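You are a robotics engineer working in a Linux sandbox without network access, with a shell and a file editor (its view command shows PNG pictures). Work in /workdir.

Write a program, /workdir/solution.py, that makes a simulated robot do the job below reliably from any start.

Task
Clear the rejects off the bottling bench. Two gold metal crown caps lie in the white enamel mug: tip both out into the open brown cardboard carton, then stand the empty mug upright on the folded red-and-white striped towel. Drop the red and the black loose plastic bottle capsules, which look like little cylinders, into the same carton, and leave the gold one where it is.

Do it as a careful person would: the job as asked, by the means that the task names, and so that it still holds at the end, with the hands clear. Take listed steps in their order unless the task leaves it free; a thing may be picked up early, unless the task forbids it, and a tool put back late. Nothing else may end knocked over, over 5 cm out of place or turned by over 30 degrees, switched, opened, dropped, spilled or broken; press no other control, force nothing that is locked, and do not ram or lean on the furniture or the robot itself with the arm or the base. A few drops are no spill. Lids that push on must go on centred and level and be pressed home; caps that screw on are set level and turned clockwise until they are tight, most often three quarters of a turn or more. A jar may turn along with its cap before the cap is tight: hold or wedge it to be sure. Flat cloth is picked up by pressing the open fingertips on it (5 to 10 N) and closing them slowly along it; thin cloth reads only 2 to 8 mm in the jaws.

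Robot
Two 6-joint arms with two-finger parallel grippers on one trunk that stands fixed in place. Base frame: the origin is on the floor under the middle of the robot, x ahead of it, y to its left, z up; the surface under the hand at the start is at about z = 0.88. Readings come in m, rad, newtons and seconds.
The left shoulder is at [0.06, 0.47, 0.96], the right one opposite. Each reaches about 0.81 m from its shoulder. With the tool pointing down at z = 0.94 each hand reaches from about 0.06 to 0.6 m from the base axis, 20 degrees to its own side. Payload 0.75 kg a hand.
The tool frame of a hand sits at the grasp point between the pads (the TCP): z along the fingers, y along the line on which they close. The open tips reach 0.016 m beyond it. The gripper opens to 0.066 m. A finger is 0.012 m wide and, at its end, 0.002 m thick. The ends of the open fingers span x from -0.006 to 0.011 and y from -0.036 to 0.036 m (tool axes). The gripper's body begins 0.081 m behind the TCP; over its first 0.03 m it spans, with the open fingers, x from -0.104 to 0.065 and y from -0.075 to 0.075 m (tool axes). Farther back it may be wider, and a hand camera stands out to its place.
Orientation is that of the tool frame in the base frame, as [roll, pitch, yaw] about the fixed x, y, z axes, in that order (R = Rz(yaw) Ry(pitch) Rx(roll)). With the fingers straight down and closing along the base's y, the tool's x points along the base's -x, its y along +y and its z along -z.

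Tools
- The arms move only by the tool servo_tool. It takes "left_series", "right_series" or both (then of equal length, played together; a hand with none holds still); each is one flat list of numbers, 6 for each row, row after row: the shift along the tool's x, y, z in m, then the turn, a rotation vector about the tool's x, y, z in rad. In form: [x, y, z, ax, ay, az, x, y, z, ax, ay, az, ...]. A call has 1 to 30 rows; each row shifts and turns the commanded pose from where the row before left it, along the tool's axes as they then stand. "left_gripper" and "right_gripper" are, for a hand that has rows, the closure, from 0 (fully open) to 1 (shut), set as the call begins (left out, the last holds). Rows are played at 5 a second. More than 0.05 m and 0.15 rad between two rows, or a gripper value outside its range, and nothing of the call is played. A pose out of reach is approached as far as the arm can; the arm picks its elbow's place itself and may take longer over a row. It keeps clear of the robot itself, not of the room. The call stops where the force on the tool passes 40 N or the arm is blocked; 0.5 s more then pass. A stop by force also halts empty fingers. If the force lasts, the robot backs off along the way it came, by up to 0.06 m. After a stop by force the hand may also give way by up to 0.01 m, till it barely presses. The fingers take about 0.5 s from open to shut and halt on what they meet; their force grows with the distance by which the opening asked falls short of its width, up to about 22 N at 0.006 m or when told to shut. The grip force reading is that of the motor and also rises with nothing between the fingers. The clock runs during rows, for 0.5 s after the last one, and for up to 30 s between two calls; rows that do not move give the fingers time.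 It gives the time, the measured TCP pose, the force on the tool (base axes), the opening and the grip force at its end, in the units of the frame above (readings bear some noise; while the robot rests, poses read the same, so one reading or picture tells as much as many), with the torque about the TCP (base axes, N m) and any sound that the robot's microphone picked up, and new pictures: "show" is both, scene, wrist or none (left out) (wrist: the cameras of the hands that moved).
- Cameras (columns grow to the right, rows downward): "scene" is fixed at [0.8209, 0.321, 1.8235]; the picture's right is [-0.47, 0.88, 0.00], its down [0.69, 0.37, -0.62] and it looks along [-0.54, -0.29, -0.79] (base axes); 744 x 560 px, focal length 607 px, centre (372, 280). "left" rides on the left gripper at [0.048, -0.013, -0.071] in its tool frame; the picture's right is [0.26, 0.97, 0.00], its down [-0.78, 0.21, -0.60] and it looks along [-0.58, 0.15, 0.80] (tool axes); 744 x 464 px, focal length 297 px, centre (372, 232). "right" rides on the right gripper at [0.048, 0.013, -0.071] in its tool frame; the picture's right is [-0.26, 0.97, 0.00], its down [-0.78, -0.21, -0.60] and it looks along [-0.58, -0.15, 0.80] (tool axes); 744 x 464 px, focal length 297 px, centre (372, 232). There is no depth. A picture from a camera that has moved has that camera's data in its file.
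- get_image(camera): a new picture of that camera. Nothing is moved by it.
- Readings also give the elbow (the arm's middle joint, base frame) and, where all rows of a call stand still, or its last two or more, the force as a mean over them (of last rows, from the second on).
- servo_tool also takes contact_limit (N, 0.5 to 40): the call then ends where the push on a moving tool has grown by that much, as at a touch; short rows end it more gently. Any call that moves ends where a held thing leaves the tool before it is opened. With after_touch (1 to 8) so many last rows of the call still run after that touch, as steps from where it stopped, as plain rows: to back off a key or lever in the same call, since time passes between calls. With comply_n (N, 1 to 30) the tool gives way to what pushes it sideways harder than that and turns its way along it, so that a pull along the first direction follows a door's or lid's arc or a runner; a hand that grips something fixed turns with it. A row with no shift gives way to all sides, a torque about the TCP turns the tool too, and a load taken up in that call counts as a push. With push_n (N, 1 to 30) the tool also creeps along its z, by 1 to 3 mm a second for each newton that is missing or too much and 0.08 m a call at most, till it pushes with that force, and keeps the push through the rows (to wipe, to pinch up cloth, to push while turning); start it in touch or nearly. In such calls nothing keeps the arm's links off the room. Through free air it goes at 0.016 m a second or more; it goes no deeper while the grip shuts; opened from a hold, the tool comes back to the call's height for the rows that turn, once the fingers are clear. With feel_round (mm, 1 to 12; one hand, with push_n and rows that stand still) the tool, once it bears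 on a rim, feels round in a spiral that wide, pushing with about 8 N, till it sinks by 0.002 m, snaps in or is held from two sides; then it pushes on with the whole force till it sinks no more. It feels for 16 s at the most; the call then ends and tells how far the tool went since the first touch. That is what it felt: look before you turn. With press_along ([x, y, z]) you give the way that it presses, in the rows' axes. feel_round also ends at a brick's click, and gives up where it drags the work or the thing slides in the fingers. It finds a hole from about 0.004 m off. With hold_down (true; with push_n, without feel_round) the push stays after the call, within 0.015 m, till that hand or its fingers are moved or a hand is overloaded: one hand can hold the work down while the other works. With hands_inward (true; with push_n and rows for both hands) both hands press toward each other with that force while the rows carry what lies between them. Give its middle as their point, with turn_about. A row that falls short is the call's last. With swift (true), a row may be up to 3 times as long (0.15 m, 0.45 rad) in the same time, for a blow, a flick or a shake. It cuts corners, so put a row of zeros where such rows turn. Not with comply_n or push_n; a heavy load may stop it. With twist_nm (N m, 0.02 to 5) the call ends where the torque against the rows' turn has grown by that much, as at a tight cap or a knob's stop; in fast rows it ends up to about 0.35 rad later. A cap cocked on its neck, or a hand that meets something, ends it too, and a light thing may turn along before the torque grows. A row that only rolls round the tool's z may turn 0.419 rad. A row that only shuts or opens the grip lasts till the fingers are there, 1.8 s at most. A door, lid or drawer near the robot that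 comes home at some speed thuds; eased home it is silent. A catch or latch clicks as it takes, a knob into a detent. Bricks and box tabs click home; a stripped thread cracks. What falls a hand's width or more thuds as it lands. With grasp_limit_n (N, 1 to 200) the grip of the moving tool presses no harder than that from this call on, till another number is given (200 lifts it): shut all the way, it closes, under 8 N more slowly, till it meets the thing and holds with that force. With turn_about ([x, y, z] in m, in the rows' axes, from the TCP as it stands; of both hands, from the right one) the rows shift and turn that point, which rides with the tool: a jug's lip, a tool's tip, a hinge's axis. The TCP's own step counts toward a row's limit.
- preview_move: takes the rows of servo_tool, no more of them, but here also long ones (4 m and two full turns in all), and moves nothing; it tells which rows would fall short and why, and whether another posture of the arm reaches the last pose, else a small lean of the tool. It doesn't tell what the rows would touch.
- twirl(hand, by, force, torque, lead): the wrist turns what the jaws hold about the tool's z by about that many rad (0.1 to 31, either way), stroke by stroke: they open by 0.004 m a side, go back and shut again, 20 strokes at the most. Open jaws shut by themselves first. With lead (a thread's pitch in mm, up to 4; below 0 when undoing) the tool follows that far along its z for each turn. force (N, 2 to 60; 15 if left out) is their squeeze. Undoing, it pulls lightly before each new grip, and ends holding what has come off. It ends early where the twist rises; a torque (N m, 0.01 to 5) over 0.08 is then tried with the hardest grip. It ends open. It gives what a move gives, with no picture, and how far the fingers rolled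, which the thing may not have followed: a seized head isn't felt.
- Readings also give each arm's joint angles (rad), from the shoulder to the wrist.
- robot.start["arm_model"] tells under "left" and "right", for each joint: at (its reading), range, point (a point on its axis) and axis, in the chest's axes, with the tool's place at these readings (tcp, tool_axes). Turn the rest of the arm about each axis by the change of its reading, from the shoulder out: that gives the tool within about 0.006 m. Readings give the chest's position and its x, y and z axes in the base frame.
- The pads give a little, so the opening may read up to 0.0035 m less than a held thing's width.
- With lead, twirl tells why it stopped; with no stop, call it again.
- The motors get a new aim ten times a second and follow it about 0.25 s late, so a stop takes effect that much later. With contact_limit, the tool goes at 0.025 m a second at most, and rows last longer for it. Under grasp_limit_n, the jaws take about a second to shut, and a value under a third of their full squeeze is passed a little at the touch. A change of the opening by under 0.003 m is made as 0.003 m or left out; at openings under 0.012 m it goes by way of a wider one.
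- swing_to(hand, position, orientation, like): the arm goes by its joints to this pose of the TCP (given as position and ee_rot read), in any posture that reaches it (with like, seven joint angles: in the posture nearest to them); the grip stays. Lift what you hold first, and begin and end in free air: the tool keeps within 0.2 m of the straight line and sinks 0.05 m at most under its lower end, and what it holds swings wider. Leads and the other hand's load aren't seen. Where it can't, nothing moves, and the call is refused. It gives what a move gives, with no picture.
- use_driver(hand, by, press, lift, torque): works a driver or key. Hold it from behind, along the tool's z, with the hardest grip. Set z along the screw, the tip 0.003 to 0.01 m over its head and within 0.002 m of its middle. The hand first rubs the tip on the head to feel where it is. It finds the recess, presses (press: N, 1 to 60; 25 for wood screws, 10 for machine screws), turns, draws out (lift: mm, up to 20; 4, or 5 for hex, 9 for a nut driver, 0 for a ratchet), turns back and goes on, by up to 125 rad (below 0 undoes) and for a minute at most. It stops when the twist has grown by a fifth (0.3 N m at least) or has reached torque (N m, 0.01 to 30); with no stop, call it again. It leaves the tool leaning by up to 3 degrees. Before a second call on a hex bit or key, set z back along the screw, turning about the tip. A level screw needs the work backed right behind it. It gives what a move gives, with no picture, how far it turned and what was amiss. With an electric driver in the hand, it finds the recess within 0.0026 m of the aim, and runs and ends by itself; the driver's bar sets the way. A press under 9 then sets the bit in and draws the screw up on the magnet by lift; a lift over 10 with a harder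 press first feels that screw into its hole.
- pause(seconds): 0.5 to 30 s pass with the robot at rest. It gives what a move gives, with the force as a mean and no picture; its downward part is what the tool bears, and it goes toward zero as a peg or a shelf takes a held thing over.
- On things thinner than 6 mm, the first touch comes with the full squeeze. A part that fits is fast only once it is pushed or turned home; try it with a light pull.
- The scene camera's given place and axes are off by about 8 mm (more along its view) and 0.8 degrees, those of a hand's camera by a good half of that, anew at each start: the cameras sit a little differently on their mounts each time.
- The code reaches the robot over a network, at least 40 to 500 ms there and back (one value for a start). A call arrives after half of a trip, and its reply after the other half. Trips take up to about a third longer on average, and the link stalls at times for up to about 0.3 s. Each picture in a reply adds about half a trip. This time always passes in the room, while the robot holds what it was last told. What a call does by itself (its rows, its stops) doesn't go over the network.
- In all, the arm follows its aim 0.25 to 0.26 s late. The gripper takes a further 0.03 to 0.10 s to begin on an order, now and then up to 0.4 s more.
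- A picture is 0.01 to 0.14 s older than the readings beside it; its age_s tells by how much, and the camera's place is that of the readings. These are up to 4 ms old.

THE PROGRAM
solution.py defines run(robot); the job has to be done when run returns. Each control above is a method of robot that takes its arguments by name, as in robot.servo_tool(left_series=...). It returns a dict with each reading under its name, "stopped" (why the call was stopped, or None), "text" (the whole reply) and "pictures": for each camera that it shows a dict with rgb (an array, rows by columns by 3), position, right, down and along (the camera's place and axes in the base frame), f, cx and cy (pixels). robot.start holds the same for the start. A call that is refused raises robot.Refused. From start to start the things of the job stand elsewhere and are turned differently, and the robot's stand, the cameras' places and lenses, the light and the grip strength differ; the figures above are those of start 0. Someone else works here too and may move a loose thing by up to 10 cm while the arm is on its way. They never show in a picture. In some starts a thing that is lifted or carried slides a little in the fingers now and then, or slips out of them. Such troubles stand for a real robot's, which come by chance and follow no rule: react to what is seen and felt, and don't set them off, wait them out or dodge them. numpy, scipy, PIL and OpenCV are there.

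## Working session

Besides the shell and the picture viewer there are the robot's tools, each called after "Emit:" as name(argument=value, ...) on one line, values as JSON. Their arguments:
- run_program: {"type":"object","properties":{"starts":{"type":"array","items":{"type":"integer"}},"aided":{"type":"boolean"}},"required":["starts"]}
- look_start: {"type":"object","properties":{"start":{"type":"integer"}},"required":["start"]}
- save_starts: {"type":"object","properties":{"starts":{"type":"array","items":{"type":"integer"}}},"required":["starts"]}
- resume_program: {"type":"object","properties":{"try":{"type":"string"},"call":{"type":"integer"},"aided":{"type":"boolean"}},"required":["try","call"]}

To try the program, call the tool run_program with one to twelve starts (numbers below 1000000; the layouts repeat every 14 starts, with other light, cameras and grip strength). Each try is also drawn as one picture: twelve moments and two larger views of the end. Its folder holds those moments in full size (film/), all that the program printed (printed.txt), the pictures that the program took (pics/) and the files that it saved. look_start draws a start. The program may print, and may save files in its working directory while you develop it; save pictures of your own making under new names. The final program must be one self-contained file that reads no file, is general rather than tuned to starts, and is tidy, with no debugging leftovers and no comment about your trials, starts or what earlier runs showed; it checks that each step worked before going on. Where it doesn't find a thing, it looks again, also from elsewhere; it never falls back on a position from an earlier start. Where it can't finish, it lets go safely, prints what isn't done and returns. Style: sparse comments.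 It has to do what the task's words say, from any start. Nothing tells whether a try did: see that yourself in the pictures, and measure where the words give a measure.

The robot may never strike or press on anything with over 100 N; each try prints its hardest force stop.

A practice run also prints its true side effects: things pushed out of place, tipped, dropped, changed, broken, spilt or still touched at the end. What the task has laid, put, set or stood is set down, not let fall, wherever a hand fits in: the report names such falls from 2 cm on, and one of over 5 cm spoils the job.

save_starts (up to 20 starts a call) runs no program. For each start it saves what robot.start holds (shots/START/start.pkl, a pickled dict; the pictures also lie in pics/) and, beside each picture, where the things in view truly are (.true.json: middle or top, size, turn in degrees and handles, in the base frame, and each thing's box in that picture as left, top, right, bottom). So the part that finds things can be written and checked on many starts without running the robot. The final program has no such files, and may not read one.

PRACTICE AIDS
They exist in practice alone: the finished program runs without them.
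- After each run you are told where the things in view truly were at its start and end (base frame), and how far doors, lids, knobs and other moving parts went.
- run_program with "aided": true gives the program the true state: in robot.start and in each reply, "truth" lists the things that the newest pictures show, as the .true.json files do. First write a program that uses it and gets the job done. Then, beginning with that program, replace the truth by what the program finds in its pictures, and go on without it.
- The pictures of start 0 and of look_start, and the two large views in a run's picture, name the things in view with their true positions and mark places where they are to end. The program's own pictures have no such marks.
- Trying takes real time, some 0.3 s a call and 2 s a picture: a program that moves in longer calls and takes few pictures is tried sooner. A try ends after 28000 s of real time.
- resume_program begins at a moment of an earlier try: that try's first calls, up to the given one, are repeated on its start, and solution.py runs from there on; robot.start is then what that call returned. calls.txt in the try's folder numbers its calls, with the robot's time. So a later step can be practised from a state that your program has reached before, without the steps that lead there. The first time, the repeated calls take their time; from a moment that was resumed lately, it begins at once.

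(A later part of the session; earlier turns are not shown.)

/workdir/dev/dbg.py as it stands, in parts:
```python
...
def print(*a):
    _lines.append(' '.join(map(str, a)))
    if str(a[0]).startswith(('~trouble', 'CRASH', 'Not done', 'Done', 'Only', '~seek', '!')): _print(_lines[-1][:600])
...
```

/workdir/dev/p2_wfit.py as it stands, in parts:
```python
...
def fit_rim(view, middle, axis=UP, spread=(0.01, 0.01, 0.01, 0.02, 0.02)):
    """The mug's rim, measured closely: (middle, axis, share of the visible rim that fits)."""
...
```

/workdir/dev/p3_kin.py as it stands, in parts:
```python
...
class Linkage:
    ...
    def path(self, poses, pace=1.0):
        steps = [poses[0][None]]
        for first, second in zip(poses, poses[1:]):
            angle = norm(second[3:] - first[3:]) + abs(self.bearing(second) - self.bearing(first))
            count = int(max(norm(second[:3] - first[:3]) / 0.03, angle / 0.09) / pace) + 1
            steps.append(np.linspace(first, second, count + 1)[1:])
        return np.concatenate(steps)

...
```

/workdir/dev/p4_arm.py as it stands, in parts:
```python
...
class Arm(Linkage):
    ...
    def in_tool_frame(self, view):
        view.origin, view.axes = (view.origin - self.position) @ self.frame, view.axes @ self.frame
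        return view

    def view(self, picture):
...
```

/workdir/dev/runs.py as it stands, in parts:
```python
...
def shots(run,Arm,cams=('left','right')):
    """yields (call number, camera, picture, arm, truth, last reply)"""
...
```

```bash
cd /workdir; cat dev/p5_room.py; cat dev/p6_job.py
```

```text
class Room:
    """What stands on the bench, and motions that keep clear of it."""

    def __init__(self):
        self.carton, self.bottles, self.things = None, [], {}

    def note_bottles(self, view):
        """Takes in the bottles that a view shows, and forgets those that it shows to be gone."""
        heights = np.linspace(0.02, 0.11, 8)[:, None] * UP
        dark = np.float32(view.light < -0.25)
        old = [bottle for bottle in self.bottles if view.mean(dark, at(bottle.xy, BENCH) + heights, 1)[0] > 0.5]
        new = find_bottles(view)
        self.bottles = new + [bottle for bottle in old if all(norm(bottle.xy - other.xy) > 0.06 for other in new)]

    def gaps(self, arm, poses, tool, droop=0.0):
        """For each pose, the least gap between the arm and each obstacle."""
        middles, radii = arm.balls(poses[:, :3], arm.frames(poses), tool)
        xy, z = middles[..., :2], middles[..., 2] - droop
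        posts = [Post(bottle.xy, radius, BENCH + height) for bottle in self.bottles
                 for height, radius in ((0.2, 0.0375), (0.3, 0.02))]
        posts += [post for thing in self.things.values() for post in thing]
        gaps = [np.hypot(np.maximum(norm(xy - post.xy, axis=-1) - post.radius, 0), np.maximum(z - post.top, 0))
                for post in posts]
        gaps.append(z - BENCH + (xy[..., 0] < BENCH_EDGE))
        if self.carton:
            gaps.append(np.hypot(depth_inside(self.carton, CARTON_HALF, xy), np.maximum(z - CARTON_TOP, 0)))
        return (np.array(gaps) - radii).min(-1).T

    def risk(self, gaps):
        berth = np.where(np.arange(gaps.shape[-1]) < 2 * len(self.bottles), 0.018, 0.012)
        return np.exp(-gaps / berth).sum()

    def choose(self, arm, plans, what, opening=None):
        """Of plans (price, poses), the poses with the least price and risk."""
        best, tool = (np.inf, None), arm.tool(opening)
        for price, poses in sorted(plans, key=lambda plan: plan[0]):
            if price > best[0]:
                break
            steps = arm.path(poses, 0.7)
            if arm.reaches(steps).all():
                gaps = self.gaps(arm, steps, tool).min(0)
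                cost = price + self.risk(gaps)
                if gaps.min() > 0 and cost < best[0]:
                    best = cost, poses
        if best[1] is None:
            raise Trouble(f"there is no clear way to {what}")
        return best[1]

    def travel(self, arm, goal, **options):
        routes = [[]]
        for height in (1.05, 1.1, 1.15, 1.2, 1.26):
            for pull in (0, 0.07, 0.14):
                first, second = arm.raised(arm.pose, height, pull), arm.raised(goal, height, pull)
                routes += [[first], [second], [first, second]]
        best, tool = (np.inf, None), arm.tool(max(arm.opening, options.get("opening", 0)))
        for route in routes:
            steps = arm.path([arm.pose, *route, goal])
            price = 0.02 * len(steps)
            if price < best[0] and arm.reaches(shifted(steps[2:-2], arm.trim)).all():
                gaps = self.gaps(arm, steps, tool, droop=0.02)
                cost = price + self.risk(gaps)
                if (gaps >= np.minimum(gaps[[0, -1]].min(0) - 0.003, 0.005)).all() and cost < best[0]:
                    best = cost, route
        if best[1] is None:
            raise Trouble(f"there is no clear route for the {arm.side} arm")
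        arm.move(*best[1], goal, **options)

    def viewpoint(self, arm, target, best_lean, distance):
        """A pose from which the hand camera sees the target beside the fingertips."""
        plans = []
        for lean, roll, back in product(rad(np.arange(0, 51, 10)), rad([0, -30, 30, -60, 60]), (0, 0.06)):
            pose = arm.bringing([-0.02, 0, distance + back], target, lean, roll)
            plans.append((0.3 * abs(lean - best_lean) + 0.1 * abs(roll) + back, [pose]))
        return self.choose(arm, plans, "look at the bench", FULL_OPENING)[0]

    def overlook(self, arm, floor):
        """The pose that shows the hand camera most of these points in the carton, and the points that it misses."""
        clear = cv2.erode(arm.camera.free, np.ones((41, 41)), borderValue=0)

        def shown(pose):
            frame = arm.frames(pose)
            eye = pose[:3] + frame @ arm.camera.origin
            mouth = floor + (eye - floor) * (CARTON_TOP - BENCH) / (eye[2] - BENCH)
            return (depth_inside(self.carton, CARTON_HALF, mouth) > 0) & (arm.camera.pick(clear, (floor - pose[:3]) @ frame) > 0)

        places = grid(around(self.carton.xy, 0.081), 0.04).reshape(-1, 2)
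        poses = np.array([[*xy, *rest] for xy in places
                          for rest in product((1.06, 1.12), rad([0, 15, 30, 45]), [0], rad([-140, -90, -40, 0, 40, 90, 140]))])
        plans = [(0.1 * abs(pose[5]) - 3 * shown(pose).mean(), [pose]) for pose in poses[arm.reaches(poses)]]
        pose = self.choose(arm, plans, "look into the carton", FULL_OPENING)[0]
        print("~overlook", pose, shown(pose).mean())
        return pose, floor[~shown(pose)]

    def mug_grasp(self, arm, mug):
        """Poses over and at the rim, with one finger inside the mug."""
        plans = []
        for lean in rad([0, 8, 16]):
            for roll in rad(np.arange(-100, 61, 10)):
                grasp = arm.bringing(RIM_IN_HAND, mug.rim, lean, roll)
                plans.append((3 * lean + 0.15 * abs(roll + 0.3), [arm.raised(grasp, grasp[2] + 0.06, 0), grasp]))
        return self.choose(arm, plans, "the mug's rim", RIM_OPENING)

    def tipping(self, arm, mug):
        """Poses that tip the mug, hanging under the fingers, so that the caps land in the carton."""
        plans = []
        for offset in grid(around((0, 0), 0.041), 0.02).reshape(-1, 2):
            poses, target = [], self.carton.xy + offset
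            for lean in rad(np.arange(85, 156, 10)):
                pose = np.r_[target, 1.15 + 0.06 * ramp(lean, 1.8, 2.4), lean, 0, rad(45)]
                for _ in range(3):
                    frame = arm.frames(pose)
                    axis = frame @ mug.axis
                    down = axis * axis[2] - UP
                    lip = frame @ mug.rim + MUG_RADIUS * down / norm(down)
                    pose[:2] = target - lip[:2] - THROW * axis[:2] / norm(axis[:2])
                poses.append(pose)
                if axis[2] < np.cos(rad(133)):
                    break
            for rise in (0, 0.02, 0.04, 0.07):
                reached = [arm.drawn_in(shifted(pose, rise * UP)) for pose in poses]
                landings = (target + np.subtract(reached, poses)[:, :2])[-4:-1]
                margin = depth_inside(self.carton, CARTON_HALF, landings).min()
                if margin > 0.03:
                    ready = arm.drawn_in(np.r_[reached[0][:3] + 0.02 * UP, rad(55), 0, rad(45)])
                    plans.append((12 * (CARTON_HALF[1] - margin) + 2 * norm(landings[0] - self.carton.xy) + 4 * rise,
                                  [arm.raised(ready, 0, 0.02), *reached]))
        return self.choose(arm, plans, "tip the mug over the carton")

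    def standing(self, arm, mug, foot):
        """Poses over and at the place where the held mug is to stand upright."""
        plans, tilt = [], np.cross(mug.axis, -UP)
        upright = Rotation.from_rotvec(tilt * np.arcsin(norm(tilt)) / max(norm(tilt), 1e-9)).as_matrix()
        for roll in rad(np.arange(-90, 61, 15)):
            frame = arm.frames(np.r_[foot, 0, 0, roll]) @ upright
            pose = arm.pose_of(foot + MUG_HEIGHT * UP - frame @ mug.rim, frame)
            if arm.reaches(pose):
                plans.append((0.15 * abs(roll), [arm.raised(pose, pose[2] + 0.09, 0), shifted(pose, 0.04 * UP)]))
        above, near = self.choose(arm, plans, "stand the mug down")
        return above, shifted(near, -0.04 * UP)

    def capsule_grasp(self, arm, middle, axis):
        """Poses short of the capsule and with the fingers on both sides of it."""
        plans, along = [], np.arctan2(axis[1], axis[0]) - arm.bearing(middle)
        for slew in rad(np.arange(-90, 91, 15)) if axis[2] else wrap(along + np.array([0, np.pi])):
            for lean in rad(np.arange(0, 51, 10)):
                grasp = arm.bringing(CAPSULE_IN_HAND, middle, lean, slew=slew)
                hover = shifted(grasp, -0.065 * arm.frames(grasp)[:, 2])
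                plans.append((0.2 * abs(slew) + 0.3 * abs(lean - 0.45), [hover, grasp, shifted(grasp, 0.05 * UP)]))
        return self.choose(arm, plans, "the capsule", FULL_OPENING)[:2]

    def dropping(self, arm, taken):
        """Poses over and in the carton's mouth, away from the places of earlier drops."""
        plans = []
        for offset in grid(around((0, 0), 0.041), 0.02).reshape(-1, 2):
            xy = self.carton.xy + offset
            price = 3 * norm(offset) + sum(20 * max(0.045 - norm(xy - other), 0) for other in taken)
            for lean, roll, height in product(rad([25, 40]), rad([0, -50, 50]), (0.99, 1.02, 1.05)):
                pose = arm.bringing(CAPSULE_IN_HAND, at(xy, height), lean, roll)
                plans.append((price + 5 * height + 0.2 * (lean + abs(roll)), [arm.raised(pose, 1.08, 0), pose]))
        return self.choose(arm, plans, "the carton", 0.06)


class Job:
    def __init__(self, robot):
        self.robot, self.room = robot, Room()
        self.left, self.right = Arm(robot, "left"), Arm(robot, "right")
        self.scene_camera = self.scene_colour = self.towel = None
        self.places, self.mug_left_at, self.mug_full, self.tipped = {}, [], True, False
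        self.picked, self.drops = set(), []

    # Looking

    def scene(self):
        """A view from the scene camera with the robot and the carton hidden; keeps track of the carton."""
        view = View(self.robot.get_image(camera="scene")["pictures"]["scene"], self.scene_colour)
        if self.scene_camera:
            view.origin, view.axes = self.scene_camera
        for arm in (self.left, self.right):
            view.hide_balls(*arm.balls(arm.position, arm.frame, arm.tool()))
        known = self.room.carton
        if not known or carton_score(view, known.xy, known.yaw) < 0.85 * known.score:
            found = find_carton(view, around(known.xy, 0.12) if known else CARTON_AREA)
            print("~carton", found)
            if found.score > 0.4:
                self.room.carton = found
        if self.room.carton:
            view.hide(box_points(self.room.carton, CARTON_HALF + 0.003, CARTON_TOP))
        return view

    def calibrate(self):
        view = self.scene()
        self.scene_camera, self.scene_colour = true_scene_camera(view), view.bench_colour
        self.room.carton = None

    def check_carton(self):
        before = self.room.carton
        self.scene()
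        now = self.room.carton
        if norm(now.xy - before.xy) > 0.012 or abs(np.sin(now.yaw - before.yaw)) > 0.15:
            raise Trouble("the carton isn't where it was")

    def survey(self):
        """With the arms aside, notes the carton, the towel, the bottles and likely places of the rest."""
        for arm in (self.left, self.right):
            with suppress(Trouble):
                self.park(arm)
        view, self.places = self.scene(), {"mug": []}
        rim, score = find_mug(view, RIGHT_AREA)
        if score > 0.15:
            self.places["mug"].append(rim[:2])
            view.hide(mug_points(rim))
        towel = find_towel(view, RIGHT_AREA)
        self.towel = towel if towel.score > 0.2 else None
        if self.towel:
            view.hide(box_points(towel, TOWEL_HALF + 0.005, TOWEL_TOP))
        self.room.note_bottles(view)
        for colour in ("red", "black"):
            self.places[colour] = [found.middle[:2] for found in find_capsules(view, colour, LEFT_AREA) if found.score > 0.3]
        print("~survey", self.towel, np.array([b.xy for b in self.room.bottles]).round(3).tolist(), self.places)
        if not self.room.carton:
            self.room.carton = self.seek_box(self.left, "carton", find_carton, 0.57)
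            self.park(self.left)

    def guesses(self, name):
        for count in (1, 3):
            self.survey()
            yield from self.places[name][:count]

    def look_at(self, arm, target, lean, distance=0.17):
        self.room.travel(arm, self.room.viewpoint(arm, target, lean, distance), rest=1, opening=FULL_OPENING)
        return arm.look()

    def seek(self, arm, name, guesses, height, lean, find):
        """Looks at the guessed places, then all over the arm's side of the bench, till
        find(view, xy) gives (place, thing) from nearly above that place."""
        sweep = [(x, y * np.sign(arm.shoulder[1])) for y in (0.3, 0.46, 0.14, -0.02) for x in (0.3, 0.42, 0.54)]
        for xy in chain(guesses, sweep):
            with suppress(Trouble):
                for _ in range(3):
                    view = self.look_at(arm, at(xy, height), lean)
                    found = find(view, xy)
                    if not found:
                        break
                    if norm(found[0] - xy) < 0.04:
                        return found[1], view
                    xy = found[0]
            print("~seek", name, xy)
        raise Trouble(f"the {name} wasn't found")

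    def seek_box(self, arm, name, finder, least_score):
        def find(view, xy):
            box = finder(view, around(xy, 0.14))
            print("~box", box)
            return (box.xy, box) if box.score > least_score else None

        return self.seek(arm, name, [], CARTON_TOP, 0.0, find)[0]

    def look_into_carton(self):
        """Views from the left hand, one after the other, that together show the carton's floor."""
        self.scene()
        carton = self.room.carton
        floor = at(box_edges(carton.xy, carton.yaw, CARTON_HALF - 0.012, 6)[0], BENCH)
        for _ in range(3):
            if len(floor):
                pose, floor = self.room.overlook(self.left, floor)
                self.room.travel(self.left, pose, rest=1, opening=FULL_OPENING)
                yield self.left.look(), carton

    # Handling

    def close_in(self, arm, hover, grasp, place, track, opening):
        """Takes the open fingers to the grasp, following the thing as the hand camera sees it."""
        self.room.travel(arm, hover, rest=1)
        self.check_carton()
        shift = np.zeros(3)
        for pose, within, leeway in ((hover, 0.006, 0.04), (hover, 0.006, 0.012), (grasp, 0.003, 0.014)):
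            if pose is grasp:
                arm.move(shifted(grasp, shift), pace=0.5, rest=1, opening=opening)
            arm.settle(within)
            seen = track(arm.look(), place + shift, leeway)
            print("~close in", None if seen is None else seen - place - shift, arm.pose[:3] - arm.position)
            if seen is None or norm(seen - place - shift) > leeway:
                arm.move(shifted(hover, shift))
                raise Trouble("the thing to be picked up isn't where it was")
            shift = seen - place
            arm.pose = shifted(pose, shift)
            arm.settle(within)
        arm.picked_at = arm.pose
        return seen

    def lower(self, arm, pose):
        """Lowers what the hand holds till it stands, which should be at about this pose."""
        arm.move(shifted(pose, 0.04 * UP), pace=0.7, rest=1)
        arm.settle(0.005)
        arm.move(shifted(pose, 0.012 * UP), pace=0.4, rest=3)
        free = arm.push
        for _ in range(14):
            height = arm.position[2]
            arm.move(shifted(arm.pose, -0.004 * UP), rest=2)
            print("~lower", arm.position - pose[:3], arm.push)
            if arm.push > free + 7 and height - arm.position[2] < 0.002:
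                arm.move(shifted(arm.pose, 0.005 * UP))
                return
            free = min(free, arm.push)
        raise Trouble("nothing was felt under the load")

    def let_go(self, arm, rise=0.07):
        arm.grip(min(arm.opening + 0.037, 0.06))
        arm.held, arm.load = None, np.zeros((0, 4))
        arm.move(arm.raised(arm.pose, arm.position[2] + rise, 0), pace=0.6)

    def park(self, arm):
        aside = np.r_[0.27, 0.58 * np.sign(arm.shoulder[1]), 1.14, 0.1, 0, 0]
        if not np.allclose(arm.pose, aside):
            self.room.travel(arm, aside)

    def withdraw(self, arm):
        """Puts back whatever the hand still holds, and takes the arm out of the way."""
        if arm.held:
            if arm.holds():
                self.room.travel(arm, shifted(arm.picked_at, 0.06 * UP))
                self.lower(arm, arm.picked_at)
            self.let_go(arm)
        self.park(arm)
        return True

    # The mug

    def inspect_mug(self):
        """Finds the mug and notes whether it holds caps: (mug, whether it stands on the towel)."""
        def find(view, xy):
            rim = measure_mug(view, xy, 0.16)
            return None if rim is None else (rim[:2], rim)

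        guesses, self.mug_left_at = chain(self.mug_left_at, self.guesses("mug")), []
        rim, view = self.seek(self.right, "mug", guesses, BENCH + MUG_HEIGHT, 0.0, find)
        handle = find_handle(view, rim)
        self.mug_full = not self.tipped or gold_share(view, rim) > 0.012
        self.room.things["mug"] = [Post(rim[:2], MUG_RADIUS + 0.002, rim[2])]
        self.room.things["handle"] = [Post((rim + 0.058 * handle)[:2], 0.018, rim[2])]
        print("~handle", handle, "gold", gold_share(view, rim))
        view.hide(np.concatenate([mug_points(rim), mug_points(rim + 0.06 * handle, 0.016)]))
        towel = find_towel(view, around(rim, 0.1))
        print("~towel", towel, depth_inside(towel, TOWEL_HALF, rim))
        raised = rim[2] - MUG_HEIGHT > (BENCH + TOWEL_TOP) / 2
        return Mug(rim, UP, handle), raised and towel.score > 0.06 and depth_inside(towel, TOWEL_HALF, rim) > 0.036

    def pick_mug(self, mug):
        arm = self.right
        del self.room.things["mug"]
        rim = self.close_in(arm, *self.room.mug_grasp(arm, mug), mug.rim, track_mug, RIM_OPENING)
        arm.grip(0)
        if not SHUT < arm.opening < 0.012:
            self.let_go(arm)
            raise Trouble("the fingers missed the mug's wall")
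        del self.room.things["handle"]
        arm.held = Mug((rim - arm.position) @ arm.frame, UP @ arm.frame, mug.handle @ arm.frame)
        arm.move(arm.raised(arm.pose, arm.pose[2] + 0.07, 0), pace=0.5, rest=1)

    def held_mug(self):
        """The mug in the right hand's tool frame, as its camera shows it."""
        arm, mug = self.right, self.right.held
        rim, axis, share = fit_pinched_rim(arm.in_tool_frame(arm.look()), mug.rim, mug.axis)
        print("~held", rim, axis, round(share, 2), arm.opening)
        if share > 0.45:
            mug = arm.held = Mug(rim, axis, mug.handle)
        middle = mug.rim - mug.axis * MUG_HEIGHT / 2
        arm.load = np.array([[*middle, 0.058], [*(middle + 0.052 * mug.handle), 0.032]])
        return mug

    def tip_mug(self, mug):
        arm = self.right
        ready, first, *poses = self.room.tipping(arm, mug)
        self.room.travel(arm, ready, pace=0.8)
        try:
            arm.move(first, pace=0.6, rest=1)
            arm.settle(0.006)
            self.check_carton()
            print("~tip", np.array(poses), self.room.carton)
            self.tipped = True
            arm.move(*poses, pace=0.4, rest=4)
            self.mug_full = False
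        finally:
            arm.move(*[pose for pose in [*poses[::-1], first] if pose[3] < arm.pose[3]], ready)

    def over_towel(self, mug):
        arm, view = self.right, self.right.look()
        view.hide(mug_points(arm.position + arm.frame @ mug.rim, MUG_RADIUS + 0.005))
        seen = max((find_towel(each, around(self.towel.xy, 0.12)) for each in (self.scene(), view)), key=lambda box: box.score)
        print("~towel", seen, self.towel)
        return seen.score > 0.1 and norm(seen.xy - self.towel.xy) < 0.03

    def stand_mug(self, mug):
        arm, foot = self.right, at(self.towel.xy, TOWEL_TOP)
        above, pose = self.room.standing(arm, mug, foot)
        if norm(arm.pose[:3] - above[:3]) > 0.015:
            self.room.travel(arm, above, rest=1)
            return
        if not self.over_towel(mug):
            self.survey()
            if not self.towel or norm(self.towel.xy - foot[:2]) > 0.02:
                raise Trouble("the towel isn't where it was")
            self.room.travel(arm, above, rest=1)
        self.lower(arm, pose)
        self.let_go(arm)
        self.room.things["mug"] = [Post(foot[:2], 0.075, TOWEL_TOP + MUG_HEIGHT)]
        self.mug_left_at, self.towel = [foot[:2]], None

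    def clear_mug(self):
        """Does the next thing that the mug needs; true once it stands empty on the towel."""
        arm = self.right
        if arm.held and not arm.holds():
            self.mug_left_at = [(arm.position + arm.frame @ arm.held.rim)[:2]]
            self.let_go(arm)
        elif arm.held and self.mug_full:
            self.tip_mug(self.held_mug())
        elif arm.held and self.towel:
            self.stand_mug(self.held_mug())
        elif arm.held:
            self.withdraw(arm)
        else:
            mug, on_towel = self.inspect_mug()
            if on_towel and not self.mug_full:
                return True
            if not self.towel:
                self.survey()
            self.towel = self.towel or self.seek_box(arm, "towel", find_towel, 0.25)
            self.pick_mug(mug)
        return False

    def count_caps(self):
        places = []
        for view, carton in self.look_into_carton():
            found = find_caps(view, carton)
            if len(found) == 2 or any(norm(cap - other) > 0.06 for cap in found for other in places):
                return True
            places += found
        if not places:
            raise Trouble("none is in sight there")
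        print("Only one cap is in sight in the carton; the other may lie under it.")
        return True

    # The capsules

    def pick_capsule(self, colour):
        arm = self.left

        def find(view, xy):
            for capsule in measure_capsules(view, colour, xy, 0.2):
                if depth_inside(self.room.carton, CARTON_HALF, capsule.middle) < 0:
                    return capsule.middle[:2], capsule
            return None

        capsule, view = self.seek(arm, f"{colour} capsule", self.guesses(colour), BENCH + CAPSULE_HEIGHT / 2, rad(20), find)
        agreeing = [xy for xy in self.places[colour] if norm(xy - capsule.middle[:2]) < 0.05]
        middle = resting(np.mean([capsule.middle[:2], *agreeing[:1]], axis=0), capsule.axis)
        others = [xy for other in ("red", "black") if other != colour for xy in self.places[other][:1]]
        others += [(near.middle + middle - capsule.middle)[:2] for other in ("red", "black", "gold")
                   for near in find_capsules(view, other, around(middle, 0.12)) if near.score > 0.5]
        self.room.things["capsules"] = [Post(xy, 0.02, BENCH + CAPSULE_HEIGHT) for xy in others if norm(xy - middle[:2]) > 0.035]
        print("~others", middle, [post.xy for post in self.room.things["capsules"]])

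        def track(view, place, reach):
            return track_capsule(view, colour, place, capsule.axis, reach)

        self.close_in(arm, *self.room.capsule_grasp(arm, middle, capsule.axis), middle, track, FULL_OPENING)
        arm.grip(0, force=10)
        arm.held, arm.load = capsule, np.array([[*CAPSULE_IN_HAND, 0.031]])
        self.picked.add(colour)
        arm.move(shifted(arm.pose, 0.05 * UP), pace=0.6, rest=1)

    def drop_capsule(self):
        arm = self.left
        above, pose = self.room.dropping(arm, self.drops)
        self.room.travel(arm, above, rest=1)
        self.check_carton()
        arm.move(pose, pace=0.7, rest=1)
        print("~drop", pose, arm.position, arm.opening)
        self.drops.append(arm.position[:2])
        self.let_go(arm, 0.09)

    def lies_in_carton(self, colour):
        for view, carton in self.look_into_carton():
            found = find_capsules(view, colour, around(carton.xy, 0.15))
            print("~in carton", [(round(c.score, 2), round(depth_inside(carton, CARTON_HALF, c.middle), 3)) for c in found])
            if any(capsule.score > 0.45 and depth_inside(carton, CARTON_HALF, capsule.middle) > -0.01 for capsule in found):
                return True
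        return False

    def clear_capsule(self, colour):
        """Does the next thing that the capsule needs; true once it is seen in the carton."""
        arm = self.left
        if arm.held and arm.holds(0.015):
            self.drop_capsule()
        elif arm.held:
            self.let_go(arm)
        elif colour in self.picked and self.lies_in_carton(colour):
            return True
        else:
            self.pick_capsule(colour)
        return False

    # The whole job

    def work(self, step, *arguments):
        """Repeats a step till it reports that it's done; returns what stood in the way, if anything."""
        troubles = []
        for _ in range(40):
            try:
                if step(*arguments):
                    return None
            except Trouble as trouble:
                print("~trouble:", trouble)
                troubles.append(str(trouble))
                if troubles.count(troubles[-1]) > 3:
                    break
        return troubles[-1] if troubles else "it didn't hold"

    def run(self):
        self.calibrate()
        steps = [("emptying the mug and standing it on the towel", self.clear_mug),
                 ("clearing the right hand", self.withdraw, self.right),
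                 ("seeing the caps in the carton", self.count_caps)]
        for colour in ("red", "black"):
            steps += [(f"dropping the {colour} capsule into the carton", self.clear_capsule, colour),
                      ("clearing the left hand", self.withdraw, self.left)]
        results = [(name, self.work(*step)) for name, *step in steps]
        print("\n".join(f"Not done: {name} ({trouble})." for name, trouble in results if trouble) or "Done.")


def run(robot):
    Job(robot).run()
```

```bash
cd /workdir; cat dev/runs.py dev/t_h.py dev/chk.py dev/dbg.py dev/lib.py dev/ed.py dev/build.sh; ls runs; ls runs/018; ls runs/018/*205* | head -30
```

```text
"""Pictures of a run with the arm state at the time."""
import json,pickle,glob,os,numpy as np
from PIL import Image
def pic(f):
    d=json.load(open(f.replace('.png','.json'))); d['rgb']=np.array(Image.open(f).convert('RGB')); d['file']=f; return d
class Fake:
    def __init__(s,start): s.start=start
def shots(run,Arm,cams=('left','right')):
    """yields (call number, camera, picture, arm, truth, last reply)"""
    start,log=pickle.load(open(run+'/log.pkl','rb'))
    start['pictures']={c:pic(f'{run}/pics/000_{c}.png') for c in ('left','right','scene')}
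    arms={c:Arm(Fake(start),c) for c in ('left','right')}
    files={c:sorted(glob.glob(f'{run}/pics/*_{c}.png'))[1:] for c in ('left','right','scene')}
    last=start
    for n,(name,kw,o) in enumerate(log,1):
        if name=='get_image':
            c=kw['camera']; f=files[c].pop(0)
            if c in cams: yield n,c,pic(f),arms.get(c,arms),o.get('truth'),last
        elif 'left_position' in o:
            last=o
            for a in arms.values(): a.read(o)
import sys; sys.path.insert(0,'/workdir/dev')
from lib import *; from runs import *; from show import sheet
ims=[]
for run in sys.argv[1:]:
    rim,axis=RIM_IN_HAND,-UP; out=run[-3:]; k=0
    for n,c,p,arm,truth,last in shots(run,Arm,('right',)):
        v=arm.view(p)
        if arm.opening<0.02:
            v.origin,v.axes=(v.origin-arm.position)@arm.frame,v.axes@arm.frame
            rim,axis,share=fit_pinched_rim(v,rim,axis); k+=1
            if k>4: continue
            im=p['rgb'][...,::-1].copy(); cv2.polylines(im,[np.int32(v.project(circle(rim,MUG_RADIUS,axis,64)))],True,(0,255,0),1)
            out+=f' | {np.round(rim*1000).astype(int)} {np.round(np.degrees(axis[:2])).astype(int)} {share:.2f}'
            if run[-3:] in('107','111','115'): ims.append((f'{run[-3:]} #{n}',im))
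    print(out)
sheet(ims,'/tmp/a.png',4,372)
import re,glob,sys,numpy as np,pickle; sys.path.insert(0,'/workdir/dev'); import data
num=lambda l:[float(x) for x in re.findall(r'-?\d+\.?\d*(?:e-?\d+)?',l)]
for run in sys.argv[1:]:
    s=int(run.split('start')[1]); L=open(run+'/log.txt').read().split('\n')
    m=np.array(data.get(s,'enamel mug')[0]['centre'][:2])+[0,.016]; K=np.array([c['centre'][:2] for c in data.get(s,'shrink capsule')])
    start,log=pickle.load(open(run+'/log.pkl','rb'))
    pk=[o for n,kw,o in log if kw.get('grasp_limit_n')==10]
    mug=[num(l) for l in L if l.startswith('~mug')]
    held=np.array([num(l) for l in L if l.startswith('~held')])
    out=f"{s} mug {np.linalg.norm(mug[3][:2]-m)*1000:.0f} caps {[int(np.linalg.norm(K-o['left_position'][:2],axis=1).min()*1000) for o in pk]} op {[o['left_opening'] for o in pk]}"
    out+=f" slide {np.ptp(held[:,[0,2]],axis=0).max()*1000:.0f}mm {np.degrees(np.ptp(held[:,3])):.0f}deg fit {held[:,6].min():.2f} op {held[:,7].min()}"
    out+=' in '+' '.join(l[13:17] for l in L if l.startswith('~in carton'))
    out+=' '+' '.join(f"#{i+1}:{o['stopped']}" for i,(n,kw,o) in enumerate(log) if o.get('stopped'))
    print(out)


# ---- development wrapper
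np.set_printoptions(precision=3, suppress=True, linewidth=250, legacy="1.25")
_run, _print, _lines = run, print, []
def print(*a):
    _lines.append(' '.join(map(str, a)))
    if str(a[0]).startswith(('~trouble', 'CRASH', 'Not done', 'Done', 'Only', '~seek', '!')): _print(_lines[-1][:600])
def run(robot):
    import pickle, traceback, time
    log = []
    class Spy:
        start = robot.start
        Refused = robot.Refused
        def __getattr__(self, name):
            def call(**kw):
                o = getattr(robot, name)(**kw)
                side = 'left' if 'left_series' in kw else 'right'
                ex = [l for l in o['text'].split('\n') if not l.startswith(('left_', 'right_', 'chest', 'clock')) and 'allow a turn' not in l]
                if name == 'servo_tool':
                    print(f'  #{len(log)+1} t={o["clock"]} {side[0]} n={len(kw[side+"_series"])//6} p={o[side+"_position"]} F={o[side+"_ft_force"]} op={o[side+"_opening"]} q={np.round(o[side+"_joint angles"],2)[3:]}', o['stopped'] or '', ex or '')
                else:
                    print(f'  #{len(log)+1} {name} {kw}', [t for t in ex if 'heard' in t] or '')
                log.append((name, {k: v for k, v in kw.items() if 'series' not in k}, {k: v for k, v in o.items() if k != 'pictures'}))
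                return o
            return call
    paths, _move = [], Arm.move
    def move(self, *poses, **kw):
        paths.append((len(log), self.side, self.path([self.pose, *poses], 0.5), self.tool(), self.position - self.pose[:3]))
        return _move(self, *poses, **kw)
    Arm.move = move
    try:
        _run(Spy())
    except Exception:
        print('CRASH', traceback.format_exc()[-600:])
    print('cpu', time.process_time())
    pickle.dump(paths, open('paths.pkl', 'wb'))
    open('log.txt', 'w').write('\n'.join(_lines))
    pickle.dump((dict(robot.start, pictures=None), log), open('log.pkl', 'wb'))
import glob
exec(''.join(open(f).read() for f in sorted(glob.glob('/workdir/dev/p[0-9]_*.py'))))
np.set_printoptions(precision=3,suppress=True,linewidth=200)
def sub(f,a,b):
    f='/workdir/dev/'+f; s=open(f).read(); assert s.count(a)==1,(f,a,s.count(a)); open(f,'w').write(s.replace(a,b))
def func(f,name,new):
    """replace a def (top level or method) by name"""
    import re
    f='/workdir/dev/'+f; L=open(f).read().split('\n')
    i=[k for k,l in enumerate(L) if re.match(r'( {4})?def '+name+r'\(',l)]; assert len(i)==1,(name,i); i=i[0]
    ind=len(L[i])-len(L[i].lstrip()); j=i+1
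    while j<len(L) and (not L[j].strip() or len(L[j])-len(L[j].lstrip())>ind): j+=1
    while not L[j-1].strip(): j-=1
    L[i:j]=new.strip('\n').split('\n') if new else []
    open(f,'w').write('\n'.join(L))
#!/bin/bash
cd /workdir
if [ "$1" = final ]; then cat dev/p[0-9]_*.py | grep -v 'print("~' > solution.py; else cat dev/p[0-9]_*.py dev/dbg.py $2 > solution.py; fi
python3 -m py_compile solution.py; wc -l solution.py
002_start1
003_start4
007_start4
008_start3
008_start4
009_start100
009_start101
009_start102
009_start103
009_start104
009_start105
009_start106
010_start107
010_start108
010_start109
010_start110
010_start111
010_start112
010_start113
010_start115
010_start116
010_start118
011_start120
011_start121
011_start122
012_start123
012_start124
012_start125
012_start126
012_start127
012_start128
013_start123
013_start129
013_start130
013_start131
013_start132
013_start133
014_start134
014_start135
014_start136
015_start137
015_start138
015_start139
015_start140
016_start139
016_start149
016_start150
016_start151
017_start149
017_start150
018_start200
018_start201
018_start202
018_start203
018_start204
018_start205
018_start206
018_start207
018_start208
018_start209
018_start210
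018_start211ls: cannot access 'runs/018': No such file or directory
ls: cannot access 'runs/018/*205*': No such file or directory
```

```bash
cd /workdir; cat runs/018_start205/log.txt | cut -c1-230 | sed -n 1,75p; cat dev/show.py; grep -h "~held" runs/01[0-8]*/log.txt | awk '{print $NF, $(NF-1)}' | sort | uniq -c | sort -k3 -n | head -20
```

```text
  #1 get_image {'camera': 'scene'} 
~carton Box(xy=array([ 0.429, -0.017]), yaw=1.4835298641951802, score=0.736761097025358)
  #2 t=4.1 l n=7 p=[0.272, 0.5793, 1.1389] F=[9.2, 4.5, 10.3] op=0.066 q=[ 1.72  0.    1.75 -0.  ]  
  #3 t=6.2 r n=7 p=[0.272, -0.5816, 1.1377] F=[10.7, -5.0, 9.0] op=0.066 q=[ 1.72  0.    1.75 -0.01]  
  #4 get_image {'camera': 'scene'} 
~carton Box(xy=array([ 0.43, -0.04]), yaw=1.4398966328953218, score=0.7687491560666755)
~survey Box(xy=array([ 0.455, -0.56 ]), yaw=0.8901179185171081, score=0.7248320579528809) [[0.632, 0.146], [0.644, -0.278], [0.644, 0.49], [0.648, -0.17], [0.632, 0.734]] {'mug': [array([ 0.452, -0.252])], 'red': [array([0.474, 0.
  #5 t=13.1 r n=14 p=[0.4335, -0.2633, 1.1294] F=[-17.2, -9.8, -12.9] op=0.066 q=[ 0.94 -0.01  1.91  0.  ]  
  #6 get_image {'camera': 'right'} 
~mug [ 0.456 -0.258  0.963] 0.85 0.87 [ 0.385 -0.275  1.202]
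~handle [-0.087 -0.996  0.   ] gold 0.16739577972207925
~towel Box(xy=array([ 0.456, -0.258]), yaw=0.0, score=0.0) 0.079
  #7 t=15.3 r n=6 p=[0.4264, -0.2311, 1.0005] F=[10.8, 6.4, 4.1] op=0.066 q=[ 1.38 -0.01  1.49 -0.34]  
  #8 get_image {'camera': 'scene'} 
  #9 t=16.5 r n=2 p=[0.4248, -0.2323, 1.0014] F=[-3.1, -2.5, -7.9] op=0.066 q=[ 1.38 -0.01  1.51 -0.34]  
  #10 t=17.5 r n=2 p=[0.4251, -0.232, 1.0079] F=[-4.9, -2.8, -7.3] op=0.066 q=[ 1.36 -0.01  1.53 -0.34]  
  #11 get_image {'camera': 'right'} 
~mug [ 0.451 -0.256  0.96 ] 0.75 0.95 [ 0.387 -0.262  1.082]
~close in [-0.004  0.002 -0.003] [ 0.     0.    -0.001]
  #12 get_image {'camera': 'right'} 
~mug [ 0.451 -0.256  0.96 ] 0.96 [ 0.387 -0.262  1.082]
~close in [-0. -0.  0.] [-0.004  0.002 -0.004]
  #13 t=19.7 r n=6 p=[0.4223, -0.2316, 0.9597] F=[2.7, 1.2, 5.6] op=0.0459 q=[ 1.52 -0.01  1.34 -0.35]  
  #14 t=20.8 r n=2 p=[0.4218, -0.2298, 0.9461] F=[1.3, 0.8, 6.6] op=0.0459 q=[ 1.55 -0.01  1.29 -0.35]  
  #15 get_image {'camera': 'right'} 
~mug [ 0.45  -0.255  0.96 ] 0.97 [ 0.382 -0.262  1.018]
~close in [-0.002  0.001 -0.   ] [-0.001 -0.    -0.002]
  #16 t=21.9 r n=2 p=[0.4182, -0.2281, 0.9407] F=[3.3, 2.5, 5.3] op=0.0459 q=[ 1.57 -0.01  1.27 -0.35]  
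  #17 t=23.0 r n=2 p=[0.4171, -0.229, 0.9397] F=[-7.1, -3.3, -1.6] op=0.0459 q=[ 1.57 -0.01  1.27 -0.35]  
  #18 t=24.0 r n=2 p=[0.4196, -0.2299, 0.9459] F=[-14.0, -8.4, -3.5] op=0.0459 q=[ 1.55 -0.    1.3  -0.35]  
  #19 t=26.0 r n=6 p=[0.4207, -0.2305, 0.9465] F=[-9.0, -7.2, 0.5] op=0.0037 q=[ 1.55 -0.01  1.3  -0.35]  
  #20 t=27.8 r n=6 p=[0.4213, -0.2285, 0.9975] F=[0.3, -0.5, -9.7] op=0.0051 q=[ 1.38 -0.01  1.51 -0.35]  
  #21 t=29.0 r n=3 p=[0.4213, -0.2282, 0.9982] F=[1.1, 0.0, -8.8] op=0.0051 q=[ 1.38 -0.01  1.51 -0.35]  
  #22 get_image {'camera': 'right'} 
~held [ 0.008 -0.041  0.006] [ 0.346 -0.002 -0.938] 0.42 0.0051
  #23 t=36.1 r n=30 p=[0.4088, -0.0562, 1.1724] F=[-11.0, -13.3, -11.2] op=0.0051 q=[ 1.12 -0.01  1.09  0.56]  
  #24 t=37.8 r n=5 p=[0.4364, 0.0079, 1.1649] F=[-9.7, -16.1, -9.0] op=0.0051 q=[ 1.04 -0.01  0.84  0.78]  
  #25 t=40.6 r n=11 p=[0.4516, 0.0304, 1.1341] F=[7.9, 10.8, 2.9] op=0.0051 q=[ 1.51  0.02 -0.11  0.76]  
  #26 t=41.6 r n=2 p=[0.4501, 0.028, 1.1348] F=[6.2, 8.6, -5.9] op=0.0051 q=[ 1.51 -0.02 -0.08  0.8 ]  
  #27 t=42.6 r n=2 p=[0.4489, 0.022, 1.1477] F=[1.4, 1.8, -10.3] op=0.0051 q=[ 1.5  -0.   -0.04  0.78]  
  #28 get_image {'camera': 'scene'} 
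~tip [[ 0.441  0.014  1.15   1.658  0.     0.785]
 [ 0.433  0.004  1.153  1.833  0.     0.785]
 [ 0.425 -0.006  1.171  2.007  0.     0.785]
 [ 0.418 -0.015  1.188  2.182  0.     0.785]
 [ 0.411 -0.024  1.206  2.356  0.     0.785]] Box(xy=array([ 0.43, -0.04]), yaw=1.4398966328953218, score=0.7687491560666755)
  #29 t=49.2 r n=29 p=[0.4075, -0.0308, 1.2328] F=[-7.9, -10.0, -0.3] op=0.0051 q=[ 1.73 -0.01 -1.22  0.78]  ['heard: thud, thud']
  #30 t=53.0 r n=16 p=[0.433, -0.0004, 1.1961] F=[-12.2, -17.7, -13.7] op=0.0051 q=[ 0.96 -0.02  0.92  0.79]  
  #31 t=54.2 r n=3 p=[0.4328, -0.0007, 1.1962] F=[-11.4, -17.5, -13.8] op=0.0051 q=[ 0.95 -0.02  0.93  0.79]  
  #32 get_image {'camera': 'right'} 
~held [ 0.016 -0.053 -0.006] [ 0.159 -0.001 -0.987] 0.22 0.0051
  #33 t=61.1 r n=30 p=[0.4605, -0.53, 1.0876] F=[-17.1, 2.7, -11.1] op=0.0051 q=[ 1.26 -0.01  1.72  0.1 ]  
  #34 t=62.4 r n=3 p=[0.4612, -0.5301, 1.0878] F=[-16.0, 1.6, -10.4] op=0.0051 q=[ 1.25 -0.01  1.72  0.1 ]  
  #35 get_image {'camera': 'right'} 
~held [ 0.018 -0.039 -0.017] [ 0.71   0.    -0.705] 0.3 0.0051
  #36 get_image {'camera': 'right'} 
  #37 get_image {'camera': 'scene'} 
~towel Box(xy=array([ 0.448, -0.552]), yaw=0.8377580409572782, score=0.1954127997159958) Box(xy=array([ 0.455, -0.56 ]), yaw=0.8901179185171081, score=0.7248320579528809)
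  #38 t=64.7 r n=4 p=[0.4626, -0.5315, 1.0356] F=[8.5, -0.6, 3.8] op=0.0051 q=[ 1.43 -0.01  1.56  0.1 ]  
  #39 t=65.9 r n=3 p=[0.4661, -0.5247, 1.0086] F=[2.1, -0.8, 5.1] op=0.0051 q=[ 1.5  -0.01  1.46  0.1 ]  
  #40 t=66.9 r n=2 p=[0.4656, -0.5237, 1.0024] F=[0.8, -1.0, 5.3] op=0.0051 q=[ 1.52 -0.01  1.44  0.1 ]  
  #41 t=68.7 r n=6 p=[0.4674, -0.5218, 0.9806] F=[8.5, 0.7, 17.3] op=0.0058 q=[ 1.59 -0.01  1.35  0.1 ]  
  #42 t=69.9 r n=3 p=[0.4679, -0.5217, 0.9802] F=[5.7, 0.9, 22.2] op=0.0054 q=[ 1.59 -0.01  1.34  0.1 ]  
~lower [0.002 0.002 0.017] 23.2
  #43 t=71.1 r n=3 p=[0.4677, -0.5216, 0.9778] F=[4.0, 1.5, 22.5] op=0.0054 q=[ 1.6  -0.01  1.33  0.1 ]  
~lower [0.002 0.002 0.015] 22.75
  #44 t=72.3 r n=3 p=[0.4682, -0.5215, 0.9775] F=[6.8, 1.5, 29.0] op=0.0054 q=[ 1.61 -0.01  1.32  0.11]  
~lower [0.002 0.002 0.015] 28.96
  #45 t=73.2 r n=1 p=[0.4677, -0.5216, 0.9778] F=[-10.5, 2.2, 9.6] op=0.0054 q=[ 1.61 -0.01  1.32  0.11]  
  #46 t=76.0 r n=6 p=[0.4675, -0.5208, 0.9781] F=[1.5, -0.7, 0.0] op=0.0422 q=[ 1.61 -0.01  1.32  0.11]  
  #47 t=77.8 r n=5 p=[0.4668, -0.523, 1.0377] F=[-7.9, 2.1, -6.8] op=0.0422 q=[ 1.4  -0.01  1.57  0.1 ]  
  #48 t=79.4 r n=5 p=[0.4398, -0.5561, 1.1118] F=[1.9, 0.2, -7.9] op=0.066 q=[ 1.2  -0.    1.83  0.  ]  
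  #49 get_image {'camera': 'right'} 
~mug [ 0.454 -0.564  0.978] 0.92 0.94 [ 0.398 -0.533  1.186]
~handle [-0.966 -0.259  0.   ] gold 0.0
import sys,cv2,numpy as np,glob,os
def sheet(ims,out,cols=4,w=372):
    t=[]
    for name,im in ims:
        h=int(w*464/744) if all(i.shape[0]==464 for _,i in ims) else int(w*560/744)
        s=min(w/im.shape[1],h/im.shape[0]);r=cv2.resize(im,None,fx=s,fy=s,interpolation=cv2.INTER_AREA if s<1 else cv2.INTER_CUBIC)
        c=np.zeros((h,w,3),np.uint8);c[:r.shape[0],:r.shape[1]]=r[:h,:w]
        cv2.putText(c,str(name),(3,14),0,.45,(0,0,0),3);cv2.putText(c,str(name),(3,14),0,.45,(0,255,0),1);t.append(c)
    while len(t)%cols:t.append(t[0]*0)
    cv2.imwrite(out,np.vstack([np.hstack(t[i:i+cols]) for i in range(0,len(t),cols)]))
if __name__=='__main__':
    cols=int(sys.argv[1]);fs=sys.argv[2:]
    sheet([(os.path.basename(f),cv2.imread(f)) for f in fs],'/tmp/a.png',cols,min(744,1400//cols))
      1 0.0 0.03
      1 0.0 0.15
      1 0.0051 0.22
      1 0.0 0.29
      1 0.0051 0.3
      1 0.0051 0.42
      2 0.003 0.63
      1 0.0035 0.64
      1 0.0024 0.65
      1 0.0024 0.66
      1 0.0038 0.67
      1 0.0025 0.68
      1 0.0024 0.69
      1 0.003 0.71
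      1 0.0032 0.71
      1 0.0035 0.72
      1 0.0038 0.72
      1 0.0022 0.73
      1 0.0029 0.73
      1 0.0034 0.73
```

```bash
cd /workdir; ls runs/018_start205/pics | grep right.png; python3 dev/show.py 2 $(ls runs/018_start205/pics/*_right.png | sed -n 5,8p)
```

```text
000_right.png
008_right.png
013_right.png
014_right.png
018_right.png
026_right.png
040_right.png
044_right.png
045_right.png
060_right.png
```

View /tmp/a.png

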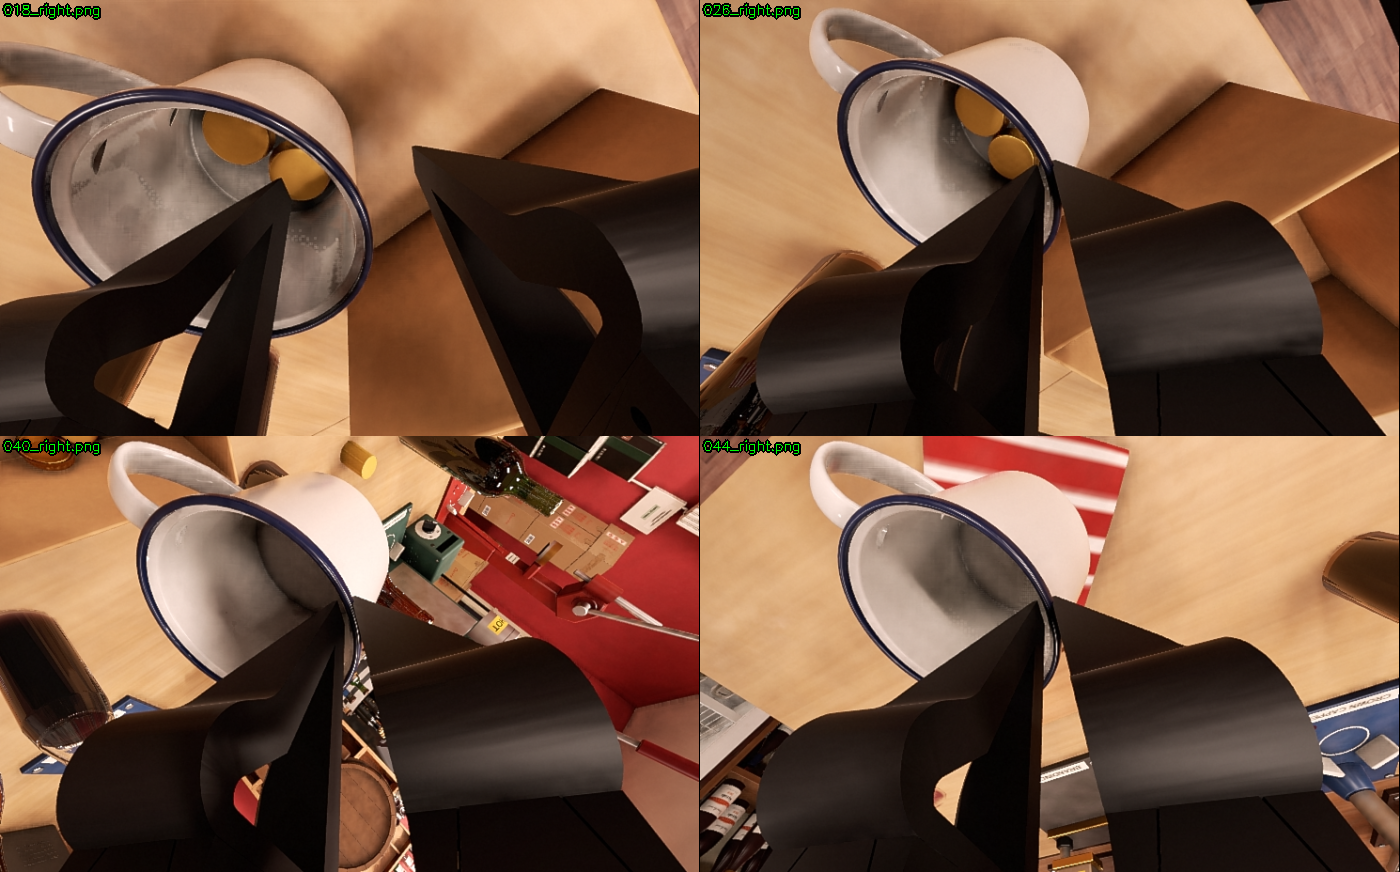

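```bash
cd /workdir; cat > /tmp/t.py <<'E'
import sys,time; sys.path.insert(0,'/workdir/dev')
from lib import *; from runs import *; from show import sheet
ims=[]
for run in ['runs/018_start205','runs/018_start200','runs/018_start202']:
    for n,c,p,arm,truth,last in shots(run,Arm,('right',)):
        v=arm.view(p)
        if arm.opening<0.02:
            v=arm.in_tool_frame(v)
            for sp in ((0.003,0.0005,0.004,0.004,0.08),(0.003,0.001,0.004,0.06,0.08)):
                t=time.time()
                fits=[fit_rim(v,np.array([0.003,-0.04,z]),np.array([np.sin(a),0,-np.cos(a)]),sp) for z in (-0.016,-0.006,0.004,0.014) for a in (0,-.3,.3)]
                b=max(fits,key=lambda f:f[2])
                print(run[-3:],n,arm.opening,np.round(b[0]*1000),np.round(np.degrees(b[1][:2])),np.round([f[2] for f in fits],2),round(time.time()-t,2))
E
python3 /tmp/t.py
```

```text
205 22 0.0051 [  6. -40.  21.] [  2. -15.] [0.04 0.08 0.43 0.43 0.38 0.43 0.43 0.44 0.43 0.91 0.91 0.86] 0.3
205 22 0.0051 [  6. -40.  21.] [  2. -15.] [0.14 0.09 0.85 0.88 0.21 0.88 0.9  0.59 0.91 0.91 0.9  0.91] 0.32
205 32 0.0051 [  5. -41.  21.] [  3. -16.] [0.22 0.17 0.23 0.27 0.14 0.34 0.37 0.19 0.37 0.81 0.81 0.85] 0.34
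205 32 0.0051 [  5. -40.  20.] [  3. -16.] [0.26 0.13 0.26 0.28 0.18 0.52 0.45 0.18 0.8  0.81 0.81 0.81] 0.32
205 35 0.0051 [  5. -40.  21.] [  2. -16.] [0.18 0.19 0.3  0.34 0.07 0.79 0.7  0.32 0.83 0.83 0.83 0.83] 0.37
205 35 0.0051 [  5. -40.  20.] [  2. -17.] [0.19 0.19 0.35 0.79 0.17 0.79 0.82 0.81 0.83 0.83 0.83 0.84] 0.32
205 36 0.0051 [  5. -41.  22.] [  2. -16.] [0.2  0.2  0.3  0.33 0.07 0.76 0.69 0.33 0.78 0.83 0.83 0.84] 0.37
205 36 0.0051 [  5. -40.  20.] [  2. -17.] [0.18 0.17 0.32 0.8  0.09 0.8  0.82 0.83 0.82 0.83 0.83 0.84] 0.3
200 22 0.0029 [  1. -39. -18.] [3. 0.] [0.94 0.94 0.94 0.94 0.94 0.94 0.92 0.92 0.91 0.23 0.57 0.03] 0.3
200 22 0.0029 [  2. -38. -19.] [ 3. -0.] [0.94 0.94 0.94 0.93 0.92 0.93 0.77 0.93 0.93 0.07 0.55 0.04] 0.3
200 30 0.0027 [  2. -41. -11.] [ 4. -0.] [0.9  0.9  0.9  0.89 0.89 0.89 0.9  0.9  0.9  0.91 0.91 0.2 ] 0.26
200 30 0.0027 [  2. -41. -11.] [ 4. -0.] [0.89 0.67 0.89 0.91 0.89 0.91 0.9  0.9  0.65 0.15 0.91 0.14] 0.26
200 33 0.0024 [  2. -40.  -5.] [ 3. -0.] [0.73 0.72 0.73 0.75 0.75 0.75 0.76 0.76 0.76 0.77 0.77 0.77] 0.25
200 33 0.0024 [  2. -41.  -5.] [ 3. -0.] [0.73 0.46 0.74 0.75 0.75 0.76 0.76 0.76 0.76 0.77 0.77 0.77] 0.26
200 34 0.0024 [  2. -40.  -5.] [ 3. -0.] [0.73 0.72 0.73 0.75 0.75 0.75 0.76 0.76 0.76 0.76 0.76 0.76] 0.23
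200 34 0.0024 [  2. -41.  -5.] [ 3. -0.] [0.73 0.41 0.73 0.75 0.75 0.76 0.76 0.76 0.76 0.76 0.76 0.77] 0.24
202 19 0.0031 [  1. -38. -15.] [-1.  0.] [0.91 0.9  0.91 0.91 0.91 0.91 0.91 0.9  0.91 0.41 0.8  0.18] 0.31
202 19 0.0031 [  1. -39. -15.] [-0.  1.] [0.91 0.89 0.9  0.9  0.9  0.91 0.9  0.9  0.9  0.2  0.64 0.18] 0.3
202 31 0.0024 [  1. -41. -10.] [-4.  0.] [0.83 0.83 0.83 0.83 0.83 0.83 0.82 0.85 0.82 0.11 0.87 0.13] 0.28
202 31 0.0024 [  1. -42.  -8.] [-4.  1.] [0.83 0.83 0.84 0.83 0.83 0.82 0.82 0.85 0.81 0.2  0.88 0.18] 0.3
202 35 0.0022 [  1. -39. -11.] [-4.  0.] [0.93 0.63 0.93 0.93 0.93 0.93 0.92 0.92 0.93 0.77 0.92 0.14] 0.27
202 35 0.0022 [  1. -39. -10.] [-4.  0.] [0.92 0.62 0.92 0.92 0.92 0.92 0.91 0.91 0.92 0.53 0.54 0.14] 0.27
202 36 0.0022 [  1. -39. -11.] [-4.  0.] [0.92 0.61 0.92 0.93 0.93 0.92 0.92 0.92 0.93 0.76 0.89 0.13] 0.29
202 36 0.0022 [  1. -40. -10.] [-4.  1.] [0.92 0.61 0.91 0.92 0.92 0.92 0.91 0.91 0.75 0.54 0.78 0.15] 0.29
```

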